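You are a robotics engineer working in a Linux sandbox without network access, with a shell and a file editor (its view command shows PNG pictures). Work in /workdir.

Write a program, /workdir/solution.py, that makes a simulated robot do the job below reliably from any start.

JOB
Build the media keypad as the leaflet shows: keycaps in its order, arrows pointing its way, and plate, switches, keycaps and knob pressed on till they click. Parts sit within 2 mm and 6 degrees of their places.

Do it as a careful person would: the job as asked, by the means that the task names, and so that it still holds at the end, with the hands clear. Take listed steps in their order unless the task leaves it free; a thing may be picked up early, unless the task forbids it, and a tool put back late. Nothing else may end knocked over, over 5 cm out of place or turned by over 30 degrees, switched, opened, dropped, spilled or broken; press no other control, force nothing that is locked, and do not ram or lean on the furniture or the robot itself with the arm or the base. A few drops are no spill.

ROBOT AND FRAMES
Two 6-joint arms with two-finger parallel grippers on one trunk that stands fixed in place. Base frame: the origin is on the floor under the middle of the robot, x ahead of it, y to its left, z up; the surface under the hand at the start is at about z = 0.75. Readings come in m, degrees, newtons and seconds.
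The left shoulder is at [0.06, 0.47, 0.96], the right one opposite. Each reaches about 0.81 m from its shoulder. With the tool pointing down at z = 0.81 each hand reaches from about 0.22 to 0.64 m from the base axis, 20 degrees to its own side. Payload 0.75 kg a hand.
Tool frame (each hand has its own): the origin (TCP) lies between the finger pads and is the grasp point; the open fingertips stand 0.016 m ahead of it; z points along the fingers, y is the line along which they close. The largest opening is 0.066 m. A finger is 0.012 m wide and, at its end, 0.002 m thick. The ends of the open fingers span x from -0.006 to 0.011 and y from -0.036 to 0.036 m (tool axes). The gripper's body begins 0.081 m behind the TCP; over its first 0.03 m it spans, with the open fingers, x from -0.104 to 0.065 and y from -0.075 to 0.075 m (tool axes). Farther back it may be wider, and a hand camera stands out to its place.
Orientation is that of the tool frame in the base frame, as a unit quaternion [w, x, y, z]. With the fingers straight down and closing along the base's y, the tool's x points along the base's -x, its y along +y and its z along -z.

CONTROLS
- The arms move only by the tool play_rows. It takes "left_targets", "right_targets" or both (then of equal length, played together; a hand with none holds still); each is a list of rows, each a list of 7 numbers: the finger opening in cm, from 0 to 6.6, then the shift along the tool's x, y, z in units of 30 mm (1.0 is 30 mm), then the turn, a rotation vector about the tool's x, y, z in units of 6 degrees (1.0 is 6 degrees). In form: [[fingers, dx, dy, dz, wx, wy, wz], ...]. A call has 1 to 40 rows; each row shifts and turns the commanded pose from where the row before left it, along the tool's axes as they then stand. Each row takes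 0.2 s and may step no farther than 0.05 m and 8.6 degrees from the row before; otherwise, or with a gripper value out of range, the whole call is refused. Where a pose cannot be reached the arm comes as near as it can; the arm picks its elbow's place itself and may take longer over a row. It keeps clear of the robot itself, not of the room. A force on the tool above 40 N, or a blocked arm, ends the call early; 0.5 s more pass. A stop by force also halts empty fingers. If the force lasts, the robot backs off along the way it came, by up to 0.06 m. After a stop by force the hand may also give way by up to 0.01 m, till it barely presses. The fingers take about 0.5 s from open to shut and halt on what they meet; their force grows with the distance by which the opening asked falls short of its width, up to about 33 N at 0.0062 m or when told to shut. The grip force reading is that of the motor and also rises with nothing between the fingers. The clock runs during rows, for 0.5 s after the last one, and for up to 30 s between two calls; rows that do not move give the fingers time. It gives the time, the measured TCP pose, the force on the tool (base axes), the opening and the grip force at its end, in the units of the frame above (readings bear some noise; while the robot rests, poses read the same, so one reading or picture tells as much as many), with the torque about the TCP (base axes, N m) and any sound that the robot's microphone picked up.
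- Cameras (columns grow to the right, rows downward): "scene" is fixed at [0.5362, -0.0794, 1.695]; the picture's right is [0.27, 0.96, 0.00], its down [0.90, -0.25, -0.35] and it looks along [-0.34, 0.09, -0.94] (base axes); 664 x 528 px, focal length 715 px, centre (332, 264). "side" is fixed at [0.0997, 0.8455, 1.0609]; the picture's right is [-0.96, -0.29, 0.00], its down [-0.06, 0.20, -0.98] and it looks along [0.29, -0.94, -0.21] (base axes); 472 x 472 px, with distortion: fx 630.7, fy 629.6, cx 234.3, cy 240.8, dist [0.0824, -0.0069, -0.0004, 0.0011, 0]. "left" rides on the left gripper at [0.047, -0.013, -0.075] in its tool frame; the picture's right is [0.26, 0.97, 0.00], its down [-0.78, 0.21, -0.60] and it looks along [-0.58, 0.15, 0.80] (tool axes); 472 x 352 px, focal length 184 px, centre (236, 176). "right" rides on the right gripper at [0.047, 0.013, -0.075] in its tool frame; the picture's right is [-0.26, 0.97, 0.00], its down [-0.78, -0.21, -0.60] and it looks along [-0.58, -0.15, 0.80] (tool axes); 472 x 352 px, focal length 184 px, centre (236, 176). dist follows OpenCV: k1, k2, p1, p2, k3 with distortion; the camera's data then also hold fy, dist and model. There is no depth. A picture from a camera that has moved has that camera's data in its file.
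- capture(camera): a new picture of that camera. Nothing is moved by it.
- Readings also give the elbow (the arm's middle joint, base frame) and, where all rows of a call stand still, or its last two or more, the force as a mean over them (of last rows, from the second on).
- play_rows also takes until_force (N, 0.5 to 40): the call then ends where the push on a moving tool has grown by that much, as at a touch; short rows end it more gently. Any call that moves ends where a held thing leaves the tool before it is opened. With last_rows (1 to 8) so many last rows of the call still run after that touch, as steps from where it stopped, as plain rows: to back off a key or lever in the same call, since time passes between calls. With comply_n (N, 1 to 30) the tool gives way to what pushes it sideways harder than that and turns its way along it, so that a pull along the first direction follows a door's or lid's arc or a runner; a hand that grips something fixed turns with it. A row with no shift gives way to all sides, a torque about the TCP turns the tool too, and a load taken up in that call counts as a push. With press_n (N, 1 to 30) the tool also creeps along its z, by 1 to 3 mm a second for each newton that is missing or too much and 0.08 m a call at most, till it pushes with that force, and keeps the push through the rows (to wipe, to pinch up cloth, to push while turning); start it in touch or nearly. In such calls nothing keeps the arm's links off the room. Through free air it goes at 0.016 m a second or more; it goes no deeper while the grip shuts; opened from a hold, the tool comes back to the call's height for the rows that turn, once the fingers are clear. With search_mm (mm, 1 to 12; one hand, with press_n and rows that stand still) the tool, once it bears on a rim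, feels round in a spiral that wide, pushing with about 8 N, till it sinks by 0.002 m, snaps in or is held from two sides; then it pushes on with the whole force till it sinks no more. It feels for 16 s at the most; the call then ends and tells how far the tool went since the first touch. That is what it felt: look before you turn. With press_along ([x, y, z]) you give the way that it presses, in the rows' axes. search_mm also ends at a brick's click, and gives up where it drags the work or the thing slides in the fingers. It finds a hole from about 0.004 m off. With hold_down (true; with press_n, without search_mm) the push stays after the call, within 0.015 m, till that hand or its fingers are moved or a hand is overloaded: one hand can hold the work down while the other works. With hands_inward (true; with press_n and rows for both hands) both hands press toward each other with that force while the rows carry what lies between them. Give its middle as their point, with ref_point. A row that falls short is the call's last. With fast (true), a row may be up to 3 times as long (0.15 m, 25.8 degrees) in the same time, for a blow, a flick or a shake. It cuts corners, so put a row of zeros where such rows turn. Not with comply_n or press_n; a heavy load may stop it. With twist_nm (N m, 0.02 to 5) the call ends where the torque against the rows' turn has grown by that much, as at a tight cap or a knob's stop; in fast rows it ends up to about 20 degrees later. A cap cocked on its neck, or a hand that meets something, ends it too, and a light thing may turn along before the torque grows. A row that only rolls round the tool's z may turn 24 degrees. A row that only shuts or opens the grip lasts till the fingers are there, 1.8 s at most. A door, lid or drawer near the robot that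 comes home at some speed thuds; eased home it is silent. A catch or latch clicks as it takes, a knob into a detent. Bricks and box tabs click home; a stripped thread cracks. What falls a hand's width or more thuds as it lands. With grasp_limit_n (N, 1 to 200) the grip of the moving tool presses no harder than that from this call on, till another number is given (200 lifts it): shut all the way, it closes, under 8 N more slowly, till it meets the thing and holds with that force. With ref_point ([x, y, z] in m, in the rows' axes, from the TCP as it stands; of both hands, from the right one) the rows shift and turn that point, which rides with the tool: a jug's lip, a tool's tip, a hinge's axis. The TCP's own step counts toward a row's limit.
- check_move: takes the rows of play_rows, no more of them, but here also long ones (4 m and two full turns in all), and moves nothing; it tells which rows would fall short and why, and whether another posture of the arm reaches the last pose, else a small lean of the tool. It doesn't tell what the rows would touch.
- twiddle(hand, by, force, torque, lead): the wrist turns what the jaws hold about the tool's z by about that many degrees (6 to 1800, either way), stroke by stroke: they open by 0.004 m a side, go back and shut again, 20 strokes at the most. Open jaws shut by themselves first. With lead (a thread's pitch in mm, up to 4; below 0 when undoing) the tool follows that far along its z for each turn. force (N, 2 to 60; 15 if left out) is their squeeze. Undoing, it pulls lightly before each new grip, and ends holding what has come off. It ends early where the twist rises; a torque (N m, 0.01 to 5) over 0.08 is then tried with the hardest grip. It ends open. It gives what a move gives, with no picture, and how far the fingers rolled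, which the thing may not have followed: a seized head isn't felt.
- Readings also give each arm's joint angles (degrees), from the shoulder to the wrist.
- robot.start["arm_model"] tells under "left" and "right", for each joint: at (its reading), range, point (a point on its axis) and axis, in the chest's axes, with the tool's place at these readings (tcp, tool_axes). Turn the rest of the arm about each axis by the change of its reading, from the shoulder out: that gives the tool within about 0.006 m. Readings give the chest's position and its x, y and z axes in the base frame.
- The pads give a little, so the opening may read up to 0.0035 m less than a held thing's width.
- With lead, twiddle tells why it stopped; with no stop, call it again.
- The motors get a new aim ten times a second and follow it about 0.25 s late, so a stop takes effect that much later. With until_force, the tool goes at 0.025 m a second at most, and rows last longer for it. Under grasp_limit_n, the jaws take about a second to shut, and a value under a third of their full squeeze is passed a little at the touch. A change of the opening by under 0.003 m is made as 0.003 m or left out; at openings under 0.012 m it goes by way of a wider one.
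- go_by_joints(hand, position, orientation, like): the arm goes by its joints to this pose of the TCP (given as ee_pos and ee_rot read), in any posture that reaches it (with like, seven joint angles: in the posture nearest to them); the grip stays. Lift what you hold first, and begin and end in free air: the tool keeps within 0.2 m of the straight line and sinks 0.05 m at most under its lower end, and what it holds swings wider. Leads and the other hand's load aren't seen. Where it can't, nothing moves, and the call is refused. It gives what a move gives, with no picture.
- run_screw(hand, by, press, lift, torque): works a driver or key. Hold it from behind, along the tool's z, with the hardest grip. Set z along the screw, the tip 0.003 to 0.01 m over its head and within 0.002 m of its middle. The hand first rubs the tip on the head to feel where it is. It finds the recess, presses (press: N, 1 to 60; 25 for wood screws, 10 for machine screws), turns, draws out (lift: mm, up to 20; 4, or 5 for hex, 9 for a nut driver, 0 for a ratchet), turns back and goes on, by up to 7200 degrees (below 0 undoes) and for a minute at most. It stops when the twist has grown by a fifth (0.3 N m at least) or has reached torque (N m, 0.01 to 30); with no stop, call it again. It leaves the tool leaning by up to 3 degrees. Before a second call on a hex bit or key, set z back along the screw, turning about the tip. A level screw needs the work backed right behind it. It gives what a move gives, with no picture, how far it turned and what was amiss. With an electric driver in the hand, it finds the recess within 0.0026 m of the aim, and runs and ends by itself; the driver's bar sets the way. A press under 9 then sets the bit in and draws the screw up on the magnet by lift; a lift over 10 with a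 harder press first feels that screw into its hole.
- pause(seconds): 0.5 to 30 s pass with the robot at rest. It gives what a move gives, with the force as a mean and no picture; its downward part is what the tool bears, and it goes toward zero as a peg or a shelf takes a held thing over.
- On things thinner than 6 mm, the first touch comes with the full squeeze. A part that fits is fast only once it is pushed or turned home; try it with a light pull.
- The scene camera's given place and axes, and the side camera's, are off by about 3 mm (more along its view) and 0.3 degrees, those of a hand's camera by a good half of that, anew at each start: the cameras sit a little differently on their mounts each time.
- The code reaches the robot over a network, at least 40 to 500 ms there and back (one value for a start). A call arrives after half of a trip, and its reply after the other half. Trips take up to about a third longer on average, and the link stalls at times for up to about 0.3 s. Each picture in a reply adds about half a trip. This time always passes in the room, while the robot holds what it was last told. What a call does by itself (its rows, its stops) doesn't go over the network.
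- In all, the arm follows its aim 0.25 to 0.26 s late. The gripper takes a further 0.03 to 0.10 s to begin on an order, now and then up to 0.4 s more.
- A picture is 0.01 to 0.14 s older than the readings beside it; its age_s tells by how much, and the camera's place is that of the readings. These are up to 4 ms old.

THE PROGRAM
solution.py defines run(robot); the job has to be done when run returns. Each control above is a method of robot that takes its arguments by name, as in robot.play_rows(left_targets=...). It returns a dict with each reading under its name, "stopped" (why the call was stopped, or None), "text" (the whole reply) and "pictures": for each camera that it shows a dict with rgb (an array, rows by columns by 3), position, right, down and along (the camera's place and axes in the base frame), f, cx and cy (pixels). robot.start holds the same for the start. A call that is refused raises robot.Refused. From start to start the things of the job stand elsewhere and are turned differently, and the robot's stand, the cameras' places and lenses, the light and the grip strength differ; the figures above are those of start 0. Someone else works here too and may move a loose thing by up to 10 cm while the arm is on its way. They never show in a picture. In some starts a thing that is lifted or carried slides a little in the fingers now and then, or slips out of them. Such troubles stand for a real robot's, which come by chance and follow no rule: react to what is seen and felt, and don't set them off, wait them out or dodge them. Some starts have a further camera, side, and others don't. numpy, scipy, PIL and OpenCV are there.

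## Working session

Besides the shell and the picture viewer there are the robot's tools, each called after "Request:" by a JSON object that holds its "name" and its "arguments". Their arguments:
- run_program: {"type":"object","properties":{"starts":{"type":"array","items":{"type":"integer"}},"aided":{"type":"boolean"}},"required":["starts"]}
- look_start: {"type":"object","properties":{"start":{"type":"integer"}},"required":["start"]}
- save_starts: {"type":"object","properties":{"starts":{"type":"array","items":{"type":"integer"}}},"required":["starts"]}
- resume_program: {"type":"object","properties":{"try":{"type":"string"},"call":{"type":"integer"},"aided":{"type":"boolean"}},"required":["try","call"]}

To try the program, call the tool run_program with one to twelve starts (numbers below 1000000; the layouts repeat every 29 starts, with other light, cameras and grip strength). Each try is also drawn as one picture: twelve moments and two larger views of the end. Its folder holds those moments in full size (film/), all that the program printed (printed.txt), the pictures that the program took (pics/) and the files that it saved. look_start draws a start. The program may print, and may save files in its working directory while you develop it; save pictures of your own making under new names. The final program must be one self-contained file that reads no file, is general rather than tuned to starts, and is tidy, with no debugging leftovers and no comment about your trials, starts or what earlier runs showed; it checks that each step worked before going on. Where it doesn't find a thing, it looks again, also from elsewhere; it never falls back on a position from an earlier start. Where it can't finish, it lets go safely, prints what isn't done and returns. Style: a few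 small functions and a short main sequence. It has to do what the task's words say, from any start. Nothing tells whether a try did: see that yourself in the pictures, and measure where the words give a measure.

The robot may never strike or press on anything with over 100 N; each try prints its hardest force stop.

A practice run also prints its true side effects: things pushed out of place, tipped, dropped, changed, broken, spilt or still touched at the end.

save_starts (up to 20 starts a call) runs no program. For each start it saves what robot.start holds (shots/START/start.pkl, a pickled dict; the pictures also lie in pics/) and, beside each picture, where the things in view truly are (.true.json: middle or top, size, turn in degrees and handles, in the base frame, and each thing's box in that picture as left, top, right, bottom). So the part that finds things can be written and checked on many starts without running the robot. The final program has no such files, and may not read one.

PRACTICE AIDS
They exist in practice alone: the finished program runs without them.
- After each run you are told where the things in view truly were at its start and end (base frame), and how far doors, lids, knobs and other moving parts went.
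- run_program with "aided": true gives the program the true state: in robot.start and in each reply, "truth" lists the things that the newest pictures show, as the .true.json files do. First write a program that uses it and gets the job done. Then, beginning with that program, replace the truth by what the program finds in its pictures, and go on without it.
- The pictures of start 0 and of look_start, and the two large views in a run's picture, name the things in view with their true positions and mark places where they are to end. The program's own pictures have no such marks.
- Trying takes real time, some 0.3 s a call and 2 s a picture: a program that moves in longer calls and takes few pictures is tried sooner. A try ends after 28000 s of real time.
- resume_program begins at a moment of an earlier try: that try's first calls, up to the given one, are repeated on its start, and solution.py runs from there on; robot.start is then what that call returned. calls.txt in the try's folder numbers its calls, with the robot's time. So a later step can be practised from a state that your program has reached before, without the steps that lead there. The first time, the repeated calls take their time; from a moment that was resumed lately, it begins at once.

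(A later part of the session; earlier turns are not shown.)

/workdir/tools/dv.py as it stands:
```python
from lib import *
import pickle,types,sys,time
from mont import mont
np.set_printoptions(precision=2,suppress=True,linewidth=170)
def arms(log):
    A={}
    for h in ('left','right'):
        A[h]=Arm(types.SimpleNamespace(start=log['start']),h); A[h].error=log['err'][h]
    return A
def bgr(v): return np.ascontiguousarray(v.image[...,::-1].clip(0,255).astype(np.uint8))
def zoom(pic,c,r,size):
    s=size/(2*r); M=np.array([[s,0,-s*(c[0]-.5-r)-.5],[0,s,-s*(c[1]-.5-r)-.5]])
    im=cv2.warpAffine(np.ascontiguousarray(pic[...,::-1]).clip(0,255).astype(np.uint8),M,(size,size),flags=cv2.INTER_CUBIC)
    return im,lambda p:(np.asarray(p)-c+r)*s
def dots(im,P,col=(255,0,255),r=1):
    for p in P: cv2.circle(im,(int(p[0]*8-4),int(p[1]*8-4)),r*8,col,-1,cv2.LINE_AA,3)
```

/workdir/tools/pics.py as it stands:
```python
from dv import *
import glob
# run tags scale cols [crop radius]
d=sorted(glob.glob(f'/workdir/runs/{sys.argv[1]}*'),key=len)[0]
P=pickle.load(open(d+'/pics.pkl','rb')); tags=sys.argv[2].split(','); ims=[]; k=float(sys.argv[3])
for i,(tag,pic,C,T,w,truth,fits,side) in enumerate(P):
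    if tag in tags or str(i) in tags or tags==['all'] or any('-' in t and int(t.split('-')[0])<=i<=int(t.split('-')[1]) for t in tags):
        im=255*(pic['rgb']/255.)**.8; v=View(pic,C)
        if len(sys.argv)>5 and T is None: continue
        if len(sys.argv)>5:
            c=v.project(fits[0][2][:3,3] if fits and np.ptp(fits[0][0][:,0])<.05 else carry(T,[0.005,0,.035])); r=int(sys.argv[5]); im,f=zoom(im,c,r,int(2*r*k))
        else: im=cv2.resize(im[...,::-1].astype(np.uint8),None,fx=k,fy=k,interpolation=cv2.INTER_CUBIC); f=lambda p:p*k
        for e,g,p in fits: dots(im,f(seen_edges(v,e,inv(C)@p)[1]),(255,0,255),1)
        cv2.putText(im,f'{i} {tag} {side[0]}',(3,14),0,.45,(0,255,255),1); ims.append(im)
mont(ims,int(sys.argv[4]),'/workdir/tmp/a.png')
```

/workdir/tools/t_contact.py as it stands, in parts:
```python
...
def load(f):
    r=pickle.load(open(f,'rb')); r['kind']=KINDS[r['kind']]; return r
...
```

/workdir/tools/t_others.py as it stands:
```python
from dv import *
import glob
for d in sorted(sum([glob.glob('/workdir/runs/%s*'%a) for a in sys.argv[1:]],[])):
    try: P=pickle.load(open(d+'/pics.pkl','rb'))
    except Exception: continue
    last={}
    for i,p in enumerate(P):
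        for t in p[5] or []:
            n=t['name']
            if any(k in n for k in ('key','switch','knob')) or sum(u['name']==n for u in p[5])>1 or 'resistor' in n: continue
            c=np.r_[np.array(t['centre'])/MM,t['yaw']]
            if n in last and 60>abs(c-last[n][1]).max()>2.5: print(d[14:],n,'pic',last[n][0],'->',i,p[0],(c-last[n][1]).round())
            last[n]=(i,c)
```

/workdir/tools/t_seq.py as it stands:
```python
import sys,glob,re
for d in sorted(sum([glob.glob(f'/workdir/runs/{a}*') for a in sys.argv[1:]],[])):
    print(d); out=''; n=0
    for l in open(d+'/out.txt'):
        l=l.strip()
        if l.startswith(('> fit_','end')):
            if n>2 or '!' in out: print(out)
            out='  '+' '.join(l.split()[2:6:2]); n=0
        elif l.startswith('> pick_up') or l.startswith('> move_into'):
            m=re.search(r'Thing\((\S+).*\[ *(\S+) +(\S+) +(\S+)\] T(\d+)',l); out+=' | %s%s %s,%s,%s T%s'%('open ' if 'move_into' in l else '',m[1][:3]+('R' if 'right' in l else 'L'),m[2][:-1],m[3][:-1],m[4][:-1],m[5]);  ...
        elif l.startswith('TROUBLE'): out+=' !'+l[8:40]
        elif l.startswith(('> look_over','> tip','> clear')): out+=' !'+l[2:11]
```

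Request:
{"name": "run_program", "arguments": {"starts": [340,341,342,343,344,345,346,347,348,349,350,351], "aided": true}}

```text
start 340: the program ran to its end; ended at 1328 s after 977 calls; force stops 0; side effects: none; picture: runs/067_start340/film.png
truly, at the start (base frame, m): keypad case middle [0.39, 0.032, 0.774], turned 139.0 degrees; keypad circuit board middle [0.484, 0.207, 0.779], turned -90.0 degrees; switch plate middle [0.394, 0.207, 0.771], turned -90.0 degrees; key switch middle [0.522, -0.212, 0.768], turned -40.0 degrees; key switch middle [0.454, -0.085, 0.768], turned -66.0 degrees; key switch middle [0.346, -0.069, 0.768], turned -150.0 degrees; key switch middle [0.406, -0.147, 0.768], turned 176.0 degrees; key switch middle [0.359, -0.192, 0.768], turned -112.0 degrees; keycap middle [0.538, -0.269, 0.765], turned -36.0 degrees; keycap middle [0.488, -0.195, 0.765], turned -5.0 degrees; keycap middle [0.452, -0.275, 0.765], turned -75.0 degrees; keycap middle [0.404, -0.278, 0.765], turned 106.0 degrees; keycap middle [0.532, -0.17, 0.765], turned -12.0 degrees; knurled knob middle [0.425, -0.209, 0.769], turned -148.0 degrees; project board middle [0.439, 0.012, 0.759], turned -90.0 degrees; precision screwdriver middle [0.673, -0.272, 0.756], turned -6.0 degrees
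truly, at the end (base frame, m): keypad case middle [0.406, 0.053, 0.774], turned -135.0 degrees; keypad circuit board middle [0.405, 0.053, 0.79], turned -135.0 degrees; switch plate middle [0.406, 0.053, 0.784], turned -135.0 degrees; key switch middle [0.431, 0.078, 0.789], turned -45.0 degrees; key switch middle [0.444, 0.091, 0.789], turned 135.0 degrees; key switch middle [0.404, 0.051, 0.789], turned 45.0 degrees; key switch middle [0.417, 0.064, 0.789], turned -135.0 degrees; key switch middle [0.39, 0.037, 0.789], turned 135.0 degrees; keycap middle [0.444, 0.091, 0.797], turned -135.0 degrees; keycap middle [0.431, 0.078, 0.797], turned -135.0 degrees; keycap middle [0.417, 0.064, 0.797], turned -135.0 degrees; keycap middle [0.404, 0.051, 0.797], turned 45.0 degrees; keycap middle [0.39, 0.037, 0.797], turned 135.0 degrees; knurled knob middle [0.369, 0.016, 0.796], turned 113.0 degrees; ruler middle [0.348, 0.492, 0.751], turned -88.0 degrees; power resistor middle [0.429, 0.586, 0.758], turned -86.0 degrees
#450 the left arm was stopped: stopped in row 3 (left hand): the held thing left the tool; the commanded pose is now the measured one
end #977

start 341: the program ran to its end; ended at 1773 s after 1006 calls; force stops 0; side effects: none; picture: runs/067_start341/film.png
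truly, at the start (base frame, m): keypad case middle [0.445, 0.11, 0.774], turned -90.0 degrees; keypad circuit board middle [0.435, 0.305, 0.779], turned -90.0 degrees; switch plate middle [0.345, 0.305, 0.771], turned -90.0 degrees; key switch middle [0.259, 0.086, 0.757], turned -46.0 degrees; key switch middle [0.368, 0.065, 0.768], turned -63.0 degrees; key switch middle [0.414, -0.157, 0.768], turned 120.0 degrees; key switch middle [0.327, 0.063, 0.768], turned -162.0 degrees; key switch middle [0.295, -0.056, 0.768], turned -67.0 degrees; keycap middle [0.479, -0.091, 0.765], turned 96.0 degrees; keycap middle [0.287, -0.208, 0.754], turned 172.0 degrees; keycap middle [0.464, 0.005, 0.765], turned -152.0 degrees; keycap middle [0.429, -0.105, 0.765], turned -107.0 degrees; keycap middle [0.381, -0.191, 0.762], turned 50.0 degrees; knurled knob middle [0.302, 0.0, 0.769], turned 137.0 degrees; project board middle [0.39, 0.11, 0.759], turned -90.0 degrees; leaflet middle [0.618, 0.11, 0.883], turned -90.0 degrees
truly, at the end (base frame, m): keypad case middle [0.429, 0.12, 0.774], turned -121.0 degrees; keypad circuit board middle [0.429, 0.12, 0.79], turned 59.0 degrees; switch plate middle [0.429, 0.12, 0.784], turned 59.0 degrees; key switch middle [0.431, 0.123, 0.789], turned -31.0 degrees; key switch middle [0.441, 0.139, 0.789], turned 150.0 degrees; key switch middle [0.402, 0.074, 0.789], turned -31.0 degrees; key switch middle [0.421, 0.107, 0.789], turned -121.0 degrees; key switch middle [0.411, 0.09, 0.789], turned -32.0 degrees; keycap middle [0.402, 0.074, 0.797], turned 58.0 degrees; keycap middle [0.411, 0.09, 0.797], turned 60.0 degrees; keycap middle [0.421, 0.107, 0.797], turned 59.0 degrees; keycap middle [0.431, 0.123, 0.797], turned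 -31.0 degrees; keycap middle [0.441, 0.139, 0.797], turned 59.0 degrees; knurled knob middle [0.456, 0.165, 0.796], turned -162.0 degrees; ruler middle [0.292, 0.581, 0.751], turned -90.0 degrees; steel parts dish middle [0.43, 0.51, 0.771], turned 0.0 degrees
end #1006

start 342: the program ran to its end; ended at 1355 s after 979 calls; force stops 0; side effects: none; picture: runs/067_start342/film.png
truly, at the start (base frame, m): keypad case middle [0.35, 0.091, 0.774], turned 28.0 degrees; keypad circuit board middle [0.384, 0.261, 0.779], turned -90.0 degrees; switch plate middle [0.294, 0.261, 0.771], turned -90.0 degrees; key switch middle [0.243, -0.132, 0.768], turned -160.0 degrees; key switch middle [0.435, -0.094, 0.768], turned -8.0 degrees; key switch middle [0.278, -0.256, 0.757], turned -36.0 degrees; key switch middle [0.314, -0.012, 0.768], turned 42.0 degrees; key switch middle [0.24, -0.019, 0.768], turned 85.0 degrees; keycap middle [0.423, -0.148, 0.765], turned -9.0 degrees; keycap middle [0.249, -0.054, 0.765], turned 16.0 degrees; keycap middle [0.429, -0.272, 0.754], turned 93.0 degrees; keycap middle [0.387, -0.023, 0.765], turned -107.0 degrees; keycap middle [0.237, -0.192, 0.765], turned -58.0 degrees; knurled knob middle [0.358, -0.213, 0.769], turned 105.0 degrees; project board middle [0.339, 0.066, 0.759], turned -90.0 degrees; leaflet middle [0.568, 0.06, 0.883], turned -90.0 degrees
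truly, at the end (base frame, m): keypad case middle [0.347, 0.094, 0.774], turned 28.0 degrees; keypad circuit board middle [0.347, 0.094, 0.79], turned -152.0 degrees; switch plate middle [0.347, 0.094, 0.784], turned -152.0 degrees; key switch middle [0.328, 0.083, 0.789], turned -151.0 degrees; key switch middle [0.395, 0.119, 0.789], turned 118.0 degrees; key switch middle [0.361, 0.101, 0.789], turned -62.0 degrees; key switch middle [0.345, 0.092, 0.789], turned 28.0 degrees; key switch middle [0.378, 0.11, 0.789], turned -152.0 degrees; keycap middle [0.395, 0.119, 0.797], turned -153.0 degrees; keycap middle [0.378, 0.11, 0.797], turned -152.0 degrees; keycap middle [0.361, 0.101, 0.797], turned -152.0 degrees; keycap middle [0.345, 0.092, 0.797], turned 118.0 degrees; keycap middle [0.328, 0.083, 0.797], turned -153.0 degrees; knurled knob middle [0.302, 0.07, 0.796], turned 19.0 degrees; ruler middle [0.254, 0.556, 0.751], turned -87.0 degrees; steel parts dish middle [0.378, 0.456, 0.771], turned -5.0 degrees
#175 the switch is no longer where it was
#281 the left arm was stopped: stopped in row 3 (left hand): the held thing left the tool; the commanded pose is now the measured one
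#651 the right arm was stopped: stopped in row 6 (right hand): the held thing left the tool; the commanded pose is now the measured one
end #979

start 343: the program ran to its end; ended at 1554 s after 909 calls; force stops 0; side effects: none; picture: runs/067_start343/film.png
truly, at the start (base frame, m): keypad case middle [0.439, 0.12, 0.774], turned 12.0 degrees; keypad circuit board middle [0.491, 0.255, 0.779], turned -92.0 degrees; switch plate middle [0.402, 0.258, 0.771], turned -92.0 degrees; key switch middle [0.321, 0.103, 0.758], turned 161.0 degrees; key switch middle [0.421, 0.022, 0.768], turned -138.0 degrees; key switch middle [0.452, -0.153, 0.768], turned 88.0 degrees; key switch middle [0.408, -0.026, 0.768], turned -38.0 degrees; key switch middle [0.349, -0.06, 0.768], turned 107.0 degrees; keycap middle [0.381, 0.038, 0.765], turned -180.0 degrees; keycap middle [0.373, -0.218, 0.765], turned 102.0 degrees; keycap middle [0.404, -0.263, 0.754], turned 55.0 degrees; keycap middle [0.487, -0.134, 0.765], turned 112.0 degrees; keycap middle [0.344, -0.122, 0.765], turned -132.0 degrees; knurled knob middle [0.315, -0.198, 0.76], turned 85.0 degrees; project board middle [0.439, 0.061, 0.759], turned -92.0 degrees; precision screwdriver middle [0.673, -0.222, 0.756], turned -6.0 degrees
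truly, at the end (base frame, m): keypad case middle [0.435, 0.124, 0.774], turned 11.0 degrees; keypad circuit board middle [0.435, 0.124, 0.79], turned 11.0 degrees; switch plate middle [0.435, 0.124, 0.784], turned 11.0 degrees; key switch middle [0.382, 0.114, 0.789], turned -170.0 degrees; key switch middle [0.401, 0.117, 0.789], turned 11.0 degrees; key switch middle [0.42, 0.121, 0.789], turned -79.0 degrees; key switch middle [0.438, 0.125, 0.789], turned 11.0 degrees; key switch middle [0.457, 0.128, 0.789], turned -79.0 degrees; keycap middle [0.382, 0.114, 0.797], turned 11.0 degrees; keycap middle [0.401, 0.117, 0.797], turned 10.0 degrees; keycap middle [0.42, 0.121, 0.797], turned 12.0 degrees; keycap middle [0.438, 0.125, 0.797], turned 101.0 degrees; keycap middle [0.457, 0.128, 0.797], turned -79.0 degrees; knurled knob middle [0.486, 0.134, 0.796], turned 127.0 degrees; ruler middle [0.347, 0.538, 0.751], turned -89.0 degrees; steel parts dish middle [0.48, 0.46, 0.771], turned 0.0 degrees
#629 the right arm was stopped: stopped in row 4 (right hand): the held thing left the tool; the commanded pose is now the measured one
end #909

start 344: the program ran to its end; ended at 1733 s after 1022 calls; force stops 0; side effects: none; picture: runs/067_start344/film.png
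truly, at the start (base frame, m): keypad case middle [0.343, 0.12, 0.774], turned 1.0 degrees; keypad circuit board middle [0.373, 0.252, 0.779], turned -90.0 degrees; switch plate middle [0.283, 0.253, 0.771], turned -90.0 degrees; key switch middle [0.373, -0.215, 0.768], turned 80.0 degrees; key switch middle [0.385, -0.1, 0.768], turned -179.0 degrees; key switch middle [0.305, 0.036, 0.768], turned -61.0 degrees; key switch middle [0.343, -0.052, 0.768], turned -153.0 degrees; key switch middle [0.276, -0.213, 0.768], turned 6.0 degrees; keycap middle [0.253, 0.036, 0.765], turned -142.0 degrees; keycap middle [0.43, -0.259, 0.754], turned -172.0 degrees; keycap middle [0.412, -0.182, 0.765], turned -8.0 degrees; keycap middle [0.415, -0.05, 0.765], turned -129.0 degrees; keycap middle [0.325, -0.263, 0.754], turned -114.0 degrees; knurled knob middle [0.428, -0.102, 0.769], turned -146.0 degrees; project board middle [0.327, 0.057, 0.759], turned -90.0 degrees; leaflet middle [0.568, 0.06, 0.883], turned -90.0 degrees
truly, at the end (base frame, m): keypad case middle [0.34, 0.125, 0.774], turned 2.0 degrees; keypad circuit board middle [0.339, 0.125, 0.79], turned -178.0 degrees; switch plate middle [0.34, 0.125, 0.784], turned -178.0 degrees; key switch middle [0.394, 0.127, 0.789], turned -178.0 degrees; key switch middle [0.375, 0.127, 0.789], turned -178.0 degrees; key switch middle [0.318, 0.124, 0.789], turned -88.0 degrees; key switch middle [0.356, 0.126, 0.789], turned -88.0 degrees; key switch middle [0.337, 0.125, 0.789], turned 92.0 degrees; keycap middle [0.394, 0.127, 0.797], turned -178.0 degrees; keycap middle [0.375, 0.127, 0.797], turned -177.0 degrees; keycap middle [0.356, 0.126, 0.797], turned -178.0 degrees; keycap middle [0.337, 0.125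, 0.797], turned 2.0 degrees; keycap middle [0.318, 0.124, 0.797], turned 2.0 degrees; knurled knob middle [0.287, 0.123, 0.796], turned 68.0 degrees; ruler middle [0.257, 0.556, 0.751], turned -90.0 degrees; steel parts dish middle [0.374, 0.455, 0.771], turned -1.0 degrees
#241 the switch is not in the left hand as it should be
end #1022

start 345: the program ran to its end; ended at 1265 s after 810 calls; force stops 0; side effects: none; picture: runs/067_start345/film.png
truly, at the start (base frame, m): keypad case middle [0.477, 0.254, 0.774], turned 175.0 degrees; keypad circuit board middle [0.535, 0.405, 0.779], turned -90.0 degrees; switch plate middle [0.445, 0.405, 0.771], turned -90.0 degrees; key switch middle [0.531, -0.047, 0.768], turned 80.0 degrees; key switch middle [0.542, 0.084, 0.768], turned 123.0 degrees; key switch middle [0.523, -0.114, 0.757], turned 145.0 degrees; key switch middle [0.503, 0.114, 0.768], turned -52.0 degrees; key switch middle [0.483, 0.154, 0.768], turned -178.0 degrees; keycap middle [0.399, 0.004, 0.765], turned -127.0 degrees; keycap middle [0.521, 0.041, 0.765], turned 29.0 degrees; keycap middle [0.422, 0.167, 0.765], turned 74.0 degrees; keycap middle [0.623, -0.032, 0.754], turned 96.0 degrees; keycap middle [0.59, 0.092, 0.765], turned 25.0 degrees; knurled knob middle [0.465, -0.044, 0.769], turned 178.0 degrees; project board middle [0.49, 0.21, 0.759], turned -90.0 degrees
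truly, at the end (base frame, m): keypad case middle [0.473, 0.256, 0.774], turned 175.0 degrees; keypad circuit board middle [0.472, 0.256, 0.79], turned 175.0 degrees; switch plate middle [0.473, 0.256, 0.784], turned 175.0 degrees; key switch middle [0.47, 0.256, 0.789], turned 175.0 degrees; key switch middle [0.489, 0.255, 0.789], turned 86.0 degrees; key switch middle [0.527, 0.251, 0.789], turned -5.0 degrees; key switch middle [0.451, 0.258, 0.789], turned 85.0 degrees; key switch middle [0.508, 0.253, 0.789], turned 85.0 degrees; keycap middle [0.527, 0.251, 0.797], turned 175.0 degrees; keycap middle [0.508, 0.253, 0.797], turned 175.0 degrees; keycap middle [0.489, 0.255, 0.797], turned 175.0 degrees; keycap middle [0.47, 0.256, 0.797], turned 86.0 degrees; keycap middle [0.451, 0.258, 0.797], turned -95.0 degrees; knurled knob middle [0.421, 0.261, 0.796], turned 19.0 degrees; ruler middle [0.393, 0.695, 0.751], turned -91.0 degrees; steel parts dish middle [0.529, 0.604, 0.771], turned 7.0 degrees
#287 the left arm was stopped: stopped in row 2 (left hand): the held thing left the tool; the commanded pose is now the measured one
end #810

start 346: the program ran to its end; ended at 928 s after 701 calls; force stops 0; side effects: none; picture: runs/067_start346/film.png
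truly, at the start (base frame, m): keypad case middle [0.334, 0.139, 0.774], turned -24.0 degrees; keypad circuit board middle [0.376, 0.314, 0.779], turned -91.0 degrees; switch plate middle [0.286, 0.315, 0.771], turned -91.0 degrees; key switch middle [0.242, -0.086, 0.768], turned 143.0 degrees; key switch middle [0.334, -0.118, 0.768], turned 89.0 degrees; key switch middle [0.429, -0.133, 0.768], turned 72.0 degrees; key switch middle [0.396, -0.054, 0.768], turned 82.0 degrees; key switch middle [0.397, -0.211, 0.757], turned -166.0 degrees; keycap middle [0.246, -0.194, 0.754], turned 122.0 degrees; keycap middle [0.298, -0.141, 0.765], turned 39.0 degrees; keycap middle [0.354, 0.055, 0.765], turned 150.0 degrees; keycap middle [0.312, -0.001, 0.765], turned 66.0 degrees; keycap middle [0.237, -0.004, 0.765], turned -11.0 degrees; knurled knob middle [0.411, 0.032, 0.769], turned 47.0 degrees; project board middle [0.329, 0.12, 0.759], turned -91.0 degrees; precision screwdriver middle [0.573, -0.172, 0.756], turned -6.0 degrees
truly, at the end (base frame, m): keypad case middle [0.331, 0.143, 0.774], turned -24.0 degrees; keypad circuit board middle [0.33, 0.144, 0.79], turned -24.0 degrees; switch plate middle [0.331, 0.143, 0.784], turned -24.0 degrees; key switch middle [0.351, 0.134, 0.789], turned -24.0 degrees; key switch middle [0.333, 0.142, 0.789], turned -24.0 degrees; key switch middle [0.316, 0.15, 0.789], turned -114.0 degrees; key switch middle [0.299, 0.158, 0.789], turned -113.0 degrees; keycap middle [0.281, 0.165, 0.797], turned -24.0 degrees; keycap middle [0.299, 0.158, 0.797], turned -23.0 degrees; keycap middle [0.316, 0.15, 0.797], turned -24.0 degrees; keycap middle [0.333, 0.142, 0.797], turned -114.0 degrees; keycap middle [0.351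, 0.134, 0.797], turned 156.0 degrees; knurled knob middle [0.378, 0.123, 0.796], turned -94.0 degrees; steel parts dish middle [0.377, 0.508, 0.771], turned -2.0 degrees; ruler middle [0.264, 0.645, 0.751], turned -90.0 degrees; power resistor middle [0.334, 0.682, 0.758], turned -83.0 degrees
end #701

start 347: the program ran to its end; ended at 837 s after 625 calls; force stops 0; side effects: none; picture: runs/067_start347/film.png
truly, at the start (base frame, m): keypad case middle [0.445, 0.21, 0.774], turned -90.0 degrees; keypad circuit board middle [0.435, 0.405, 0.779], turned -90.0 degrees; switch plate middle [0.345, 0.405, 0.771], turned -90.0 degrees; key switch middle [0.3, 0.111, 0.768], turned 109.0 degrees; key switch middle [0.266, -0.018, 0.757], turned 148.0 degrees; key switch middle [0.455, 0.001, 0.768], turned -61.0 degrees; key switch middle [0.392, 0.159, 0.768], turned -14.0 degrees; key switch middle [0.292, 0.035, 0.768], turned 9.0 degrees; keycap middle [0.483, -0.055, 0.765], turned -93.0 degrees; keycap middle [0.51, 0.016, 0.754], turned -13.0 degrees; keycap middle [0.37, 0.118, 0.765], turned 114.0 degrees; keycap middle [0.494, 0.079, 0.765], turned -133.0 degrees; keycap middle [0.339, 0.156, 0.765], turned 82.0 degrees; knurled knob middle [0.396, -0.068, 0.769], turned -27.0 degrees; project board middle [0.39, 0.21, 0.759], turned -90.0 degrees; leaflet middle [0.618, 0.21, 0.883], turned -90.0 degrees
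truly, at the end (base frame, m): keypad case middle [0.442, 0.212, 0.774], turned -90.0 degrees; keypad circuit board middle [0.441, 0.212, 0.79], turned 90.0 degrees; switch plate middle [0.442, 0.212, 0.784], turned 89.0 degrees; key switch middle [0.441, 0.177, 0.789], turned 180.0 degrees; key switch middle [0.442, 0.234, 0.789], turned -91.0 degrees; key switch middle [0.442, 0.196, 0.789], turned -1.0 degrees; key switch middle [0.441, 0.158, 0.789], turned 89.0 degrees; key switch middle [0.442, 0.215, 0.789], turned -90.0 degrees; keycap middle [0.441, 0.158, 0.797], turned 88.0 degrees; keycap middle [0.441, 0.177, 0.797], turned 90.0 degrees; keycap middle [0.442, 0.196, 0.797], turned 89.0 degrees; keycap middle [0.442, 0.215, 0.797], turned -92.0 degrees; keycap middle [0.442, 0.234, 0.797], turned 89.0 degrees; knurled knob middle [0.442, 0.264, 0.796], turned 62.0 degrees; ruler middle [0.3, 0.69, 0.751], turned -87.0 degrees; steel parts dish middle [0.43, 0.61, 0.771], turned 0.0 degrees
end #625

start 348: the program ran to its end; ended at 2824 s after 1934 calls; force stops 0; side effects: none; picture: runs/067_start348/film.png
truly, at the start (base frame, m): keypad case middle [0.351, 0.094, 0.774], turned 3.0 degrees; keypad circuit board middle [0.385, 0.255, 0.779], turned -90.0 degrees; switch plate middle [0.295, 0.255, 0.771], turned -90.0 degrees; key switch middle [0.256, -0.157, 0.768], turned -98.0 degrees; key switch middle [0.247, 0.016, 0.768], turned 154.0 degrees; key switch middle [0.226, 0.127, 0.757], turned 175.0 degrees; key switch middle [0.223, -0.247, 0.757], turned 48.0 degrees; key switch middle [0.462, -0.039, 0.757], turned 90.0 degrees; keycap middle [0.415, -0.104, 0.765], turned 30.0 degrees; keycap middle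 [0.416, -0.053, 0.765], turned -170.0 degrees; keycap middle [0.349, -0.014, 0.765], turned 167.0 degrees; keycap middle [0.436, 0.017, 0.765], turned 20.0 degrees; keycap middle [0.229, -0.044, 0.762], turned -109.0 degrees; knurled knob middle [0.309, -0.234, 0.769], turned -143.0 degrees; project board middle [0.34, 0.06, 0.759], turned -90.0 degrees; leaflet middle [0.568, 0.06, 0.883], turned -90.0 degrees
truly, at the end (base frame, m): keypad case middle [0.367, 0.095, 0.774], turned 4.0 degrees; keypad circuit board middle [0.367, 0.096, 0.79], turned -176.0 degrees; switch plate middle [0.367, 0.095, 0.784], turned -176.0 degrees; key switch middle [0.421, 0.099, 0.789], turned -176.0 degrees; keycap middle [0.421, 0.099, 0.797], turned -176.0 degrees; keycap middle [0.402, 0.098, 0.797], turned -175.0 degrees; keycap middle [0.383, 0.096, 0.797], turned -177.0 degrees; keycap middle [0.364, 0.095, 0.797], turned 5.0 degrees; keycap middle [0.345, 0.094, 0.797], turned 3.0 degrees; knurled knob middle [0.315, 0.092, 0.796], turned 27.0 degrees; ruler middle [0.25, 0.538, 0.751], turned -91.0 degrees; steel parts dish middle [0.388, 0.449, 0.771], turned 1.0 degrees; power resistor middle [0.326, 0.64, 0.758], turned -81.0 degrees; power resistor middle [0.37, 0.641, 0.758], turned -86.0 degrees; power resistor middle [0.414, 0.642, 0.758], turned -91.0 degrees; parts tray middle [0.373, 0.681, 0.758], turned -89.0 degrees
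#318 the left arm was stopped: stopped in row 3 (left hand): the held thing left the tool; the commanded pose is now the measured one
#582 the switch would not go in
#689 the keypad is no longer where it was
#904 the switch has turned in the fingers
end #1934

start 349: the program ran to its end; ended at 1446 s after 949 calls; force stops 0; side effects: none; picture: runs/067_start349/film.png
truly, at the start (base frame, m): keypad case middle [0.3, 0.072, 0.774], turned -148.0 degrees; keypad circuit board middle [0.386, 0.24, 0.779], turned -89.0 degrees; switch plate middle [0.296, 0.238, 0.771], turned -89.0 degrees; key switch middle [0.407, 0.004, 0.768], turned 7.0 degrees; key switch middle [0.221, -0.102, 0.757], turned -63.0 degrees; key switch middle [0.213, -0.15, 0.757], turned 74.0 degrees; key switch middle [0.338, -0.176, 0.768], turned -44.0 degrees; key switch middle [0.219, -0.195, 0.757], turned 7.0 degrees; keycap middle [0.372, -0.232, 0.765], turned -52.0 degrees; keycap middle [0.28, -0.238, 0.765], turned 123.0 degrees; keycap middle [0.363, -0.08, 0.765], turned 19.0 degrees; keycap middle [0.386, -0.176, 0.765], turned 87.0 degrees; keycap middle [0.43, -0.065, 0.765], turned -160.0 degrees; knurled knob middle [0.36, -0.023, 0.769], turned 42.0 degrees; project board middle [0.345, 0.044, 0.759], turned -89.0 degrees; leaflet middle [0.568, 0.06, 0.883], turned -90.0 degrees
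truly, at the end (base frame, m): keypad case middle [0.299, 0.075, 0.774], turned -147.0 degrees; keypad circuit board middle [0.298, 0.075, 0.79], turned 33.0 degrees; switch plate middle [0.299, 0.075, 0.784], turned 33.0 degrees; key switch middle [0.301, 0.076, 0.789], turned 123.0 degrees; key switch middle [0.285, 0.066, 0.789], turned 33.0 degrees; key switch middle [0.253, 0.045, 0.789], turned -147.0 degrees; key switch middle [0.317, 0.087, 0.789], turned 33.0 degrees; key switch middle [0.269, 0.056, 0.789], turned 123.0 degrees; keycap middle [0.253, 0.045, 0.797], turned 33.0 degrees; keycap middle [0.269, 0.056, 0.797], turned 32.0 degrees; keycap middle [0.285, 0.066, 0.797], turned 33.0 degrees; keycap middle [0.301, 0.076, 0.797], turned 122.0 degrees; keycap middle [0.317, 0.087, 0.797], turned -58.0 degrees; knurled knob middle [0.342, 0.103, 0.796], turned -171.0 degrees; ruler middle [0.26, 0.548, 0.751], turned -91.0 degrees; steel parts dish middle [0.381, 0.459, 0.771], turned 7.0 degrees
end #949

start 350: the program ran to its end; ended at 1128 s after 844 calls; force stops 0; side effects: none; picture: runs/067_start350/film.png
truly, at the start (base frame, m): keypad case middle [0.453, 0.142, 0.774], turned -100.0 degrees; keypad circuit board middle [0.435, 0.355, 0.779], turned -90.0 degrees; switch plate middle [0.345, 0.355, 0.771], turned -90.0 degrees; key switch middle [0.491, -0.04, 0.768], turned -176.0 degrees; key switch middle [0.272, -0.104, 0.757], turned 23.0 degrees; key switch middle [0.27, -0.009, 0.757], turned 169.0 degrees; key switch middle [0.337, -0.157, 0.757], turned 146.0 degrees; key switch middle [0.428, 0.029, 0.768], turned -14.0 degrees; keycap middle [0.26, -0.063, 0.754], turned 179.0 degrees; keycap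 middle [0.446, -0.098, 0.765], turned 44.0 degrees; keycap middle [0.305, 0.113, 0.765], turned -90.0 degrees; keycap middle [0.365, -0.101, 0.765], turned 93.0 degrees; keycap middle [0.395, -0.057, 0.765], turned 43.0 degrees; knurled knob middle [0.506, -0.137, 0.763], turned 84.0 degrees; project board middle [0.39, 0.16, 0.759], turned -90.0 degrees; precision screwdriver middle [0.623, -0.122, 0.756], turned -6.0 degrees
truly, at the end (base frame, m): keypad case middle [0.452, 0.143, 0.774], turned -100.0 degrees; keypad circuit board middle [0.451, 0.143, 0.79], turned 80.0 degrees; switch plate middle [0.452, 0.143, 0.784], turned 80.0 degrees; key switch middle [0.456, 0.165, 0.789], turned 79.0 degrees; key switch middle [0.445, 0.108, 0.789], turned 169.0 degrees; key switch middle [0.449, 0.127, 0.789], turned -11.0 degrees; key switch middle [0.442, 0.09, 0.789], turned 79.0 degrees; key switch middle [0.452, 0.146, 0.789], turned -11.0 degrees; keycap middle [0.442, 0.09, 0.797], turned 80.0 degrees; keycap middle [0.445, 0.108, 0.797], turned 80.0 degrees; keycap middle [0.449, 0.127, 0.797], turned 80.0 degrees; keycap middle [0.452, 0.146, 0.797], turned -101.0 degrees; keycap middle [0.456, 0.165, 0.797], turned -101.0 degrees; knurled knob middle [0.461, 0.194, 0.796], turned -123.0 degrees; steel parts dish middle [0.43, 0.56, 0.771], turned 0.0 degrees; ruler middle [0.297, 0.702, 0.751], turned -92.0 degrees
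end #844

start 351: the program ran to its end; ended at 973 s after 720 calls; force stops 0; side effects: none; picture: runs/067_start351/film.png
truly, at the start (base frame, m): keypad case middle [0.339, 0.229, 0.774], turned -67.0 degrees; keypad circuit board middle [0.374, 0.41, 0.779], turned -88.0 degrees; switch plate middle [0.284, 0.407, 0.771], turned -88.0 degrees; key switch middle [0.467, -0.04, 0.757], turned -176.0 degrees; key switch middle [0.359, -0.07, 0.768], turned -19.0 degrees; key switch middle [0.419, -0.12, 0.757], turned 163.0 degrees; key switch middle [0.256, -0.113, 0.757], turned -57.0 degrees; key switch middle [0.445, 0.072, 0.768], turned -71.0 degrees; keycap middle [0.366, 0.107, 0.765], turned -8.0 degrees; keycap middle [0.242, 0.08, 0.765], turned -108.0 degrees; keycap middle [0.258, 0.165, 0.765], turned -49.0 degrees; keycap middle [0.253, -0.013, 0.765], turned 115.0 degrees; keycap middle [0.426, 0.031, 0.765], turned -123.0 degrees; knurled knob middle [0.35, 0.061, 0.769], turned 172.0 degrees; leaflet middle [0.568, 0.21, 0.883], turned -90.0 degrees; project board middle [0.336, 0.214, 0.759], turned -88.0 degrees
truly, at the end (base frame, m): keypad case middle [0.338, 0.229, 0.774], turned -67.0 degrees; keypad circuit board middle [0.338, 0.23, 0.79], turned -67.0 degrees; switch plate middle [0.338, 0.229, 0.784], turned -67.0 degrees; key switch middle [0.317, 0.279, 0.789], turned -156.0 degrees; key switch middle [0.347, 0.209, 0.789], turned -67.0 degrees; key switch middle [0.332, 0.244, 0.789], turned -157.0 degrees; key switch middle [0.325, 0.262, 0.789], turned -157.0 degrees; key switch middle [0.34, 0.226, 0.789], turned 23.0 degrees; keycap middle [0.317, 0.279, 0.797], turned -67.0 degrees;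 keycap middle [0.325, 0.262, 0.797], turned -67.0 degrees; keycap middle [0.332, 0.244, 0.797], turned -67.0 degrees; keycap middle [0.34, 0.226, 0.797], turned -157.0 degrees; keycap middle [0.347, 0.209, 0.797], turned 113.0 degrees; knurled knob middle [0.358, 0.182, 0.796], turned -64.0 degrees; steel parts dish middle [0.38, 0.61, 0.771], turned 0.0 degrees; ruler middle [0.237, 0.691, 0.751], turned -90.0 degrees
end #720
```

```bash
cd /workdir; python3 tools/t_seq.py 067_start348 | cut -c1-1500 | head -40; python3 tools/t_others.py 067_start3{40,41,42,43,44,45,46,47,48,49,50,51} | tail -20 | cut -c1-200; grep -v "settle\|slide\|push " runs/067_start348/out.txt | cut -c1-170 | awk '/#27[0-9] |#28[0-9] |#29[0-9] |#30[0-9] /{f=1} f' | head -150
```

```text
/workdir/runs/067_start348
  #142 switch | swiR 465,-36,758 T102 | swiR 331,-143,769 T72 | swiL 294,20,768 T0
  #253 switch | swiL 439,19,768 T0 !the left arm was stopped: stoppe
  #328 switch | swiR 227,-246,757 T0 | swiL 295,20,768 T0 !the switch would not go in
  #606 switch | swiR 262,-157,768 T0 | swiL 303,23,768 T0 !the keypad is no longer where it
  #721 switch | swiL 302,17,768 T0 !the switch has turned in the fin
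  #1505 white | whiL 404,140,766 T179 | whiL 389,316,770 T104 | whiR 357,-88,766 T0 | whiL 265,37,766 T0
  #1695 red | redR 213,-32,755 T179 | redR 309,-157,770 T105 | redL 266,36,766 T0
067_start348 leaflet pic 269 -> 276 inspect [3. 1. 0. 1.]
067_start349 precision screwdriver pic 74 -> 75 pick_up [ 10. -32.   0.   9.]
067_start349 precision screwdriver pic 75 -> 82 inspect [-10.  32.   0.  -9.]
  > insert #275 t393 
   measure_held pic30 q0.35 [-0.6 0.2 0.8 0.5 3.7 1.3]
   look_at_seat pic30 q0.45 [0.3 0.5 -0.9 0.0 0.9 0.4]
   seen [-0.76 -0.75 12.6 ] hold 5.1
   > lower #279 t403 left 5
   < lower 7.555
   > has_entered #283 t410  0.000
    measure_held pic31 q0.29 [0.6 0.0 0.0 0.0 -2.1 -0.2]
    measure_held pic31 q0.41 [-1.8 -0.3 -2.1 -0.3 2.5 0.1]
    measure_held pic31 q0.34 [2.8 0.0 0.2 0.0 5.5 0.3]
    measure_held pic31 q0.34 [2.5 0.5 1.1 1.4 2.8 2.1]
    look_at_seat pic31 q0.42 [-0.0 -0.1 -0.4 -0.1 -0.0 -0.0]
    seen [3.36 1.09 6.94] hold 7.0
   < has_entered False
   measure_held pic32 q0.27 [0.7 0.4 0.4 0.2 0.8 -0.7]
   measure_held pic32 q0.40 [-0.9 0.4 -0.4 0.1 -1.1 -1.8]
   measure_held pic32 q0.28 [0.7 0.2 -0.0 -0.4 0.9 -1.4]
   measure_held pic32 q0.40 [4.3 0.1 0.7 -1.0 -12.1 -1.7]
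   look_at_seat pic32 q0.38 [-0.1 -0.9 -0.2 -0.1 0.2 0.3]
   seen [-1.53  1.26  9.81] hold 6.5
   > lower #286 t412 left 5
   < lower 6.638
   > has_entered #291 t421  0.250
    measure_held pic33 q0.37 [0.4 -0.1 0.6 -0.0 1.0 0.4]
    look_at_seat pic33 q0.48 [0.2 0.1 -0.2 -0.1 0.1 -0.0]
    seen [-1.96  1.5   7.4 ] hold 5.9
   < has_entered False
   measure_held pic34 q0.34 [-0.0 -0.0 0.6 -0.2 1.3 0.0]
   look_at_seat pic34 q0.51 [0.4 -0.1 -0.4 -0.2 0.1 0.1]
   seen [-0.61 -0.05 10.45] hold 5.3
   > lower #294 t422 left 5
   < lower 8.374
   > has_entered #301 t434  0.500
    measure_held pic35 q0.32 [-0.2 0.3 0.5 0.5 3.2 0.3]
    look_at_seat pic35 q0.48 [-0.3 0.0 0.3 -0.1 0.0 -0.1]
    seen [-0.14 -0.01  8.57] hold 4.6
   < has_entered False
   measure_held pic36 q0.35 [-0.5 0.1 0.4 0.4 2.8 0.3]
   look_at_seat pic36 q0.48 [-0.5 0.3 0.0 -0.1 0.1 0.1]
   seen [ 0.19 -1.56 10.64] hold 4.1
   > lower #304 t435 left 5
   < lower 10.378
   > has_entered #314 t452  0.750
    measure_held pic37 q0.39 [2.2 0.1 0.7 -0.1 -6.5 -0.0]
    look_at_seat pic37 q0.43 [-0.3 -0.1 0.5 0.0 -0.2 -0.1]
    seen [-1.78  1.44 10.79] hold 3.9
   < has_entered False
   measure_held pic38 q0.40 [0.3 0.0 0.4 0.1 -0.9 0.2]
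   look_at_seat pic38 q0.46 [0.0 0.1 0.6 0.0 -0.3 -0.1]
   seen [-2.27  0.77 11.3 ] hold 3.5
   > lower #317 t453 left 5
    !! 318 [] stopped in row 3 (left hand): the held thing left the tool; the commanded pose is now the measured one [-0.2, -0.1, -0.2]
    TROUBLE the left arm was stopped: stopped in row 3 (left hand): the held thing left the tool; the commanded pose is now the measured one
 > recover #318 t455 
  > free_hands #318 t455 
  > survey #321 t458 
  < survey 
 > fit_small #328 t468  switch -35.050
  > inspect #328 t468  Thing(None [251.  17. 767.])
   pic41 switch 0.55 T0 | switch 0.55 T0 | switch 0.37 T1 | switch 0.36 T3 | switch 0.36 T6
  < Thing(switch [250.  17. 768.] T0) True
  > inspect #335 t478  Thing(None [ 227. -246.  756.])
   pic43 switch 0.89 T0 | switch 0.89 T0 | switch 0.73 T2 | switch 0.73 T3 | switch 0.72 T3
  < Thing(switch [ 227. -246.  757.] T0) True
  > inspect #345 t493  Thing(None [231. 128. 756.])
   pic45 switch 0.76 T0 | switch 0.76 T0 | switch 0.61 T1 | switch 0.61 T0 | switch 0.61 T0
  < Thing(switch [229. 128. 757.] T0) True
  > inspect #355 t508  Thing(None [ 261. -157.  767.])
   pic47 switch 0.87 T0 | switch 0.85 T0 | switch 0.69 T0 | switch 0.68 T0 | switch 0.68 T0
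  < Thing(switch [ 259. -156.  768.] T0) True
  > choose_grasp #365 t523  Thing(switch [ 227. -246.  757.] T0) 0
  < choose_grasp right [0.0 7.9 18.5 116.4 -116.4 20.5] 1.956
  > pick_up #365 t523  right Thing(switch [ 227. -246.  757.] T0)
   reach_for pic48 q0.48 [-0.2 0.1 -0.0 0.1 0.4 0.1]
   width 0.0144
   measure_held pic49 q0.45 [-0.0 -0.4 0.8 -1.1 0.3 -0.1]
  > set_down #376 t540  right
  < set_down Thing(switch [295.  19. 768.])
  > inspect #386 t558  Thing(switch [295.  19. 768.])
   pic51 switch 0.55 T0 | switch 0.55 T0 | switch 0.39 T0 | switch 0.38 T0 | switch 0.38 T1
  < Thing(switch [295.  20. 768.] T0) True
  > choose_grasp #396 t573  Thing(switch [295.  20. 768.] T0) 3
  < choose_grasp left [-3.5 0.0 23.8 -180.0 0.0 0.0] 0.238
  > pick_up #396 t573  left Thing(switch [295.  20. 768.] T0)
   reach_for pic52 q0.40 [-0.3 0.3 0.0 -0.1 -0.1 0.0]
   width 0.0144
   measure_held pic53 q0.42 [0.0 0.2 0.2 -0.2 0.3 -0.8]
  > insert #411 t596 
   measure_held pic54 q0.39 [-0.1 -0.0 -0.1 0.1 0.6 0.1]
   look_at_seat pic54 q0.44 [-0.0 -0.3 -0.1 0.1 0.1 -0.1]
   seen [-0.9  -0.47 12.9 ] hold 5.2
   > lower #415 t600 left 5
   < lower 10.617
   > has_entered #425 t617  0.000
    measure_held pic55 q0.34 [-1.2 -0.4 0.7 0.6 2.1 0.6]
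    look_at_seat pic55 q0.44 [-0.5 0.4 -0.2 0.0 0.1 -0.1]
    seen [ 0.15  2.19 11.52] hold 4.5
   < has_entered False
   measure_held pic56 q0.36 [-0.2 -0.0 0.3 0.1 1.2 0.1]
   look_at_seat pic56 q0.46 [-0.2 0.4 -0.2 -0.0 -0.0 0.2]
   seen [ 0.46  1.04 11.78] hold 4.2
   > lower #428 t618 left 5
   < lower 11.313
   > has_entered #438 t636  0.250
    measure_held pic57 q0.41 [0.7 -0.1 0.2 -0.0 -1.6 -0.1]
    look_at_seat pic57 q0.40 [-1.0 0.1 0.0 -0.0 0.1 -0.2]
    seen [ 0.06  1.75 11.53] hold 4.0
   < has_entered False
   measure_held pic58 q0.41 [0.2 0.1 0.3 0.1 -0.5 -0.4]
   look_at_seat pic58 q0.46 [-0.8 0.3 0.1 0.1 -0.0 -0.0]
   seen [-0.18  1.83 11.99] hold 3.7
   > lower #441 t638 left 5
   < lower 10.812
   > has_entered #451 t656  0.500
    measure_held pic59 q0.37 [-0.3 0.0 0.1 0.3 -0.3 0.2]
    look_at_seat pic59 q0.45 [-0.9 0.1 -0.0 -0.1 -0.1 -0.1]
    seen [-0.77  3.4  11.06] hold 3.5
   < has_entered False
   measure_held pic60 q0.36 [-0.1 0.1 0.1 0.4 0.8 0.1]
   look_at_seat pic60 q0.43 [-0.5 0.2 -0.1 0.0 0.1 -0.2]
   seen [-0.57  3.44 11.41] hold 3.4
   > lower #454 t657 left 5
   < lower 11.174
   > has_entered #464 t674  0.750
    measure_held pic61 q0.38 [-0.1 0.1 0.1 0.5 0.6 0.2]
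    look_at_seat pic61 q0.43 [-0.5 -0.2 0.0 0.0 -0.1 0.1]
    seen [-0.42  1.85 11.34] hold 3.3
   < has_entered False
   measure_held pic62 q0.38 [-0.1 0.1 0.1 0.5 0.7 0.3]
   look_at_seat pic62 q0.45 [-0.5 -0.2 0.0 -0.0 0.0 0.1]
   seen [-0.32  2.01 11.67] hold 3.2
   > lower #467 t675 left 5
   < lower 11.163
   > has_entered #477 t693  1.000
    measure_held pic63 q0.46 [0.5 0.0 0.5 0.2 -0.9 -0.4]
    look_at_seat pic63 q0.45 [-0.6 0.4 -0.1 0.0 -0.1 0.0]
    seen [-2.06  1.61 11.86] hold 2.7
   < has_entered False
   measure_held pic64 q0.43 [0.0 0.1 0.1 0.3 0.1 -0.0]
   look_at_seat pic64 q0.39 [-0.5 0.2 -0.0 0.0 -0.0 0.0]
   seen [-2.06  1.86 12.12] hold 2.6
   > lower #480 t694 left 5
   < lower 11.815
   > has_entered #490 t712  1.250
    measure_held pic65 q0.45 [0.1 0.0 -0.1 0.4 -0.5 0.4]
    look_at_seat pic65 q0.42 [-0.6 0.4 0.3 0.0 -0.2 0.0]
    seen [-2.54  2.93 11.61] hold 2.7
   < has_entered False
   measure_held pic66 q0.42 [-0.1 -0.0 -0.1 0.0 0.2 0.0]
   look_at_seat pic66 q0.42 [-0.0 0.2 0.2 0.1 -0.1 0.0]
```

```bash
cd /workdir/tools; python3 pics.py 067_start348 26,27,28,30,31,33,35,37,54,55,57,59 1.2 4; python3 - <<'E'
import pickle,numpy as np
P=pickle.load(open('/workdir/runs/067_start348/pics.pkl','rb'))
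last=None
for i,p in enumerate(P[:150]):
    s=[(t['centre'],t['yaw'],t.get('tilt')) for t in p[5] if t['name']=='key switch' and t['centre'][2]>0.775 and t['centre'][1]>0.05]
    k=[(t['centre'],t['yaw']) for t in p[5] if t['name']=='switch plate']
    if p[0] in('insert','has_entered','line_up','scene','lower') and (s,k)!=last and 20<i<62 or (p[0]=='scene'): print(i,p[0],k,s)
    last=(s,k)
E
grep -v "settle\|slide\|push " ../runs/067_start348/out.txt | cut -c1-170 | grep -n "fit_small\|TROUBLE\|put_right\|tip_off\|press_on" | head -40
```

```text
0 scene [([0.295, 0.255, 0.771], -90.0)] []
23 insert [([0.351, 0.094, 0.784], -177.0)] [([0.407, 0.097, 0.801], -176.0, 0)]
24 has_entered [([0.351, 0.094, 0.784], -177.0)] [([0.405, 0.097, 0.791], -177.0, 3)]
25 has_entered [([0.351, 0.094, 0.784], -177.0)] [([0.405, 0.096, 0.792], -177.0, 3)]
32 has_entered [([0.351, 0.094, 0.784], -177.0)] [([0.405, 0.098, 0.789], -176.0, 0)]
37 has_entered [([0.351, 0.094, 0.784], -177.0)] [([0.405, 0.097, 0.789], -176.0, 0)]
38 has_entered [([0.351, 0.094, 0.784], -177.0)] [([0.405, 0.098, 0.789], -176.0, 0)]
39 scene [([0.351, 0.094, 0.784], -177.0)] [([0.405, 0.098, 0.789], -176.0, 0)]
54 insert [([0.351, 0.094, 0.784], -177.0)] [([0.388, 0.097, 0.803], -86.0, 3), ([0.405, 0.098, 0.789], -176.0, 0)]
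55 has_entered [([0.352, 0.094, 0.784], -177.0)] [([0.388, 0.094, 0.803], -86.0, 0), ([0.406, 0.097, 0.789], -176.0, 0)]
56 has_entered [([0.352, 0.094, 0.784], -177.0)] [([0.388, 0.096, 0.803], -86.0, 0), ([0.406, 0.097, 0.789], -176.0, 0)]
57 has_entered [([0.352, 0.094, 0.784], -177.0)] [([0.388, 0.095, 0.803], -86.0, 0), ([0.406, 0.097, 0.789], -176.0, 0)]
59 has_entered [([0.353, 0.094, 0.784], -177.0)] [([0.389, 0.093, 0.803], -86.0, 1), ([0.407, 0.097, 0.789], -176.0, 0)]
61 has_entered [([0.353, 0.094, 0.784], -177.0)] [([0.389, 0.095, 0.803], -87.0, 1), ([0.407, 0.097, 0.789], -176.0, 0)]
80 scene [([0.356, 0.092, 0.784], -177.0)] [([0.41, 0.095, 0.789], -177.0, 0)]
97 scene [([0.367, 0.093, 0.784], -177.0)] [([0.421, 0.096, 0.789], -177.0, 0)]
99 scene [([0.367, 0.093, 0.784], -177.0)] [([0.421, 0.096, 0.789], -177.0, 0)]
133 scene [([0.367, 0.093, 0.784], -177.0)] [([0.421, 0.096, 0.789], -176.0, 0)]
68:  > press_on #125 t163 left 28
70:  < press_on True
71: > fit_small #142 t189  switch -54.100
119:   > press_on #241 t341 left 5.600
121:   < press_on True
122: > fit_small #253 t358  switch -35.050
184:    TROUBLE the left arm was stopped: stopped in row 3 (left hand): the held thing left the tool; the commanded pose is now the measured one
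189: > fit_small #328 t468  switch -35.050
350:   TROUBLE the switch would not go in
357: > fit_small #606 t877  switch -35.050
402:    TROUBLE the keypad is no longer where it was
412: > fit_small #721 t1063  switch -35.050
545:   TROUBLE the switch has turned in the fingers
552: > fit_small #928 t1362  switch -35.050
707:   > press_on #1095 t1585 left 5.600
709:   < press_on True
710: > fit_small #1110 t1607  switch -16.000
793:   > press_on #1208 t1739 left 5.600
795:   < press_on True
796: > fit_small #1221 t1759  switch 3.050
842:   > press_on #1276 t1835 left 5.600
844:   < press_on True
845: > fit_small #1283 t1844  switch 22.100
864: > fit_small #1305 t1870  blue keycap -54.100
909: > fit_small #1364 t1963  green keycap -35.050
986: > fit_small #1451 t2097  yellow keycap -16.000
1020: > fit_small #1505 t2180  white keycap 3.050
1122: > fit_small #1695 t2472  red keycap 22.100
1226: > fit_small #1847 t2694  knob 52
```

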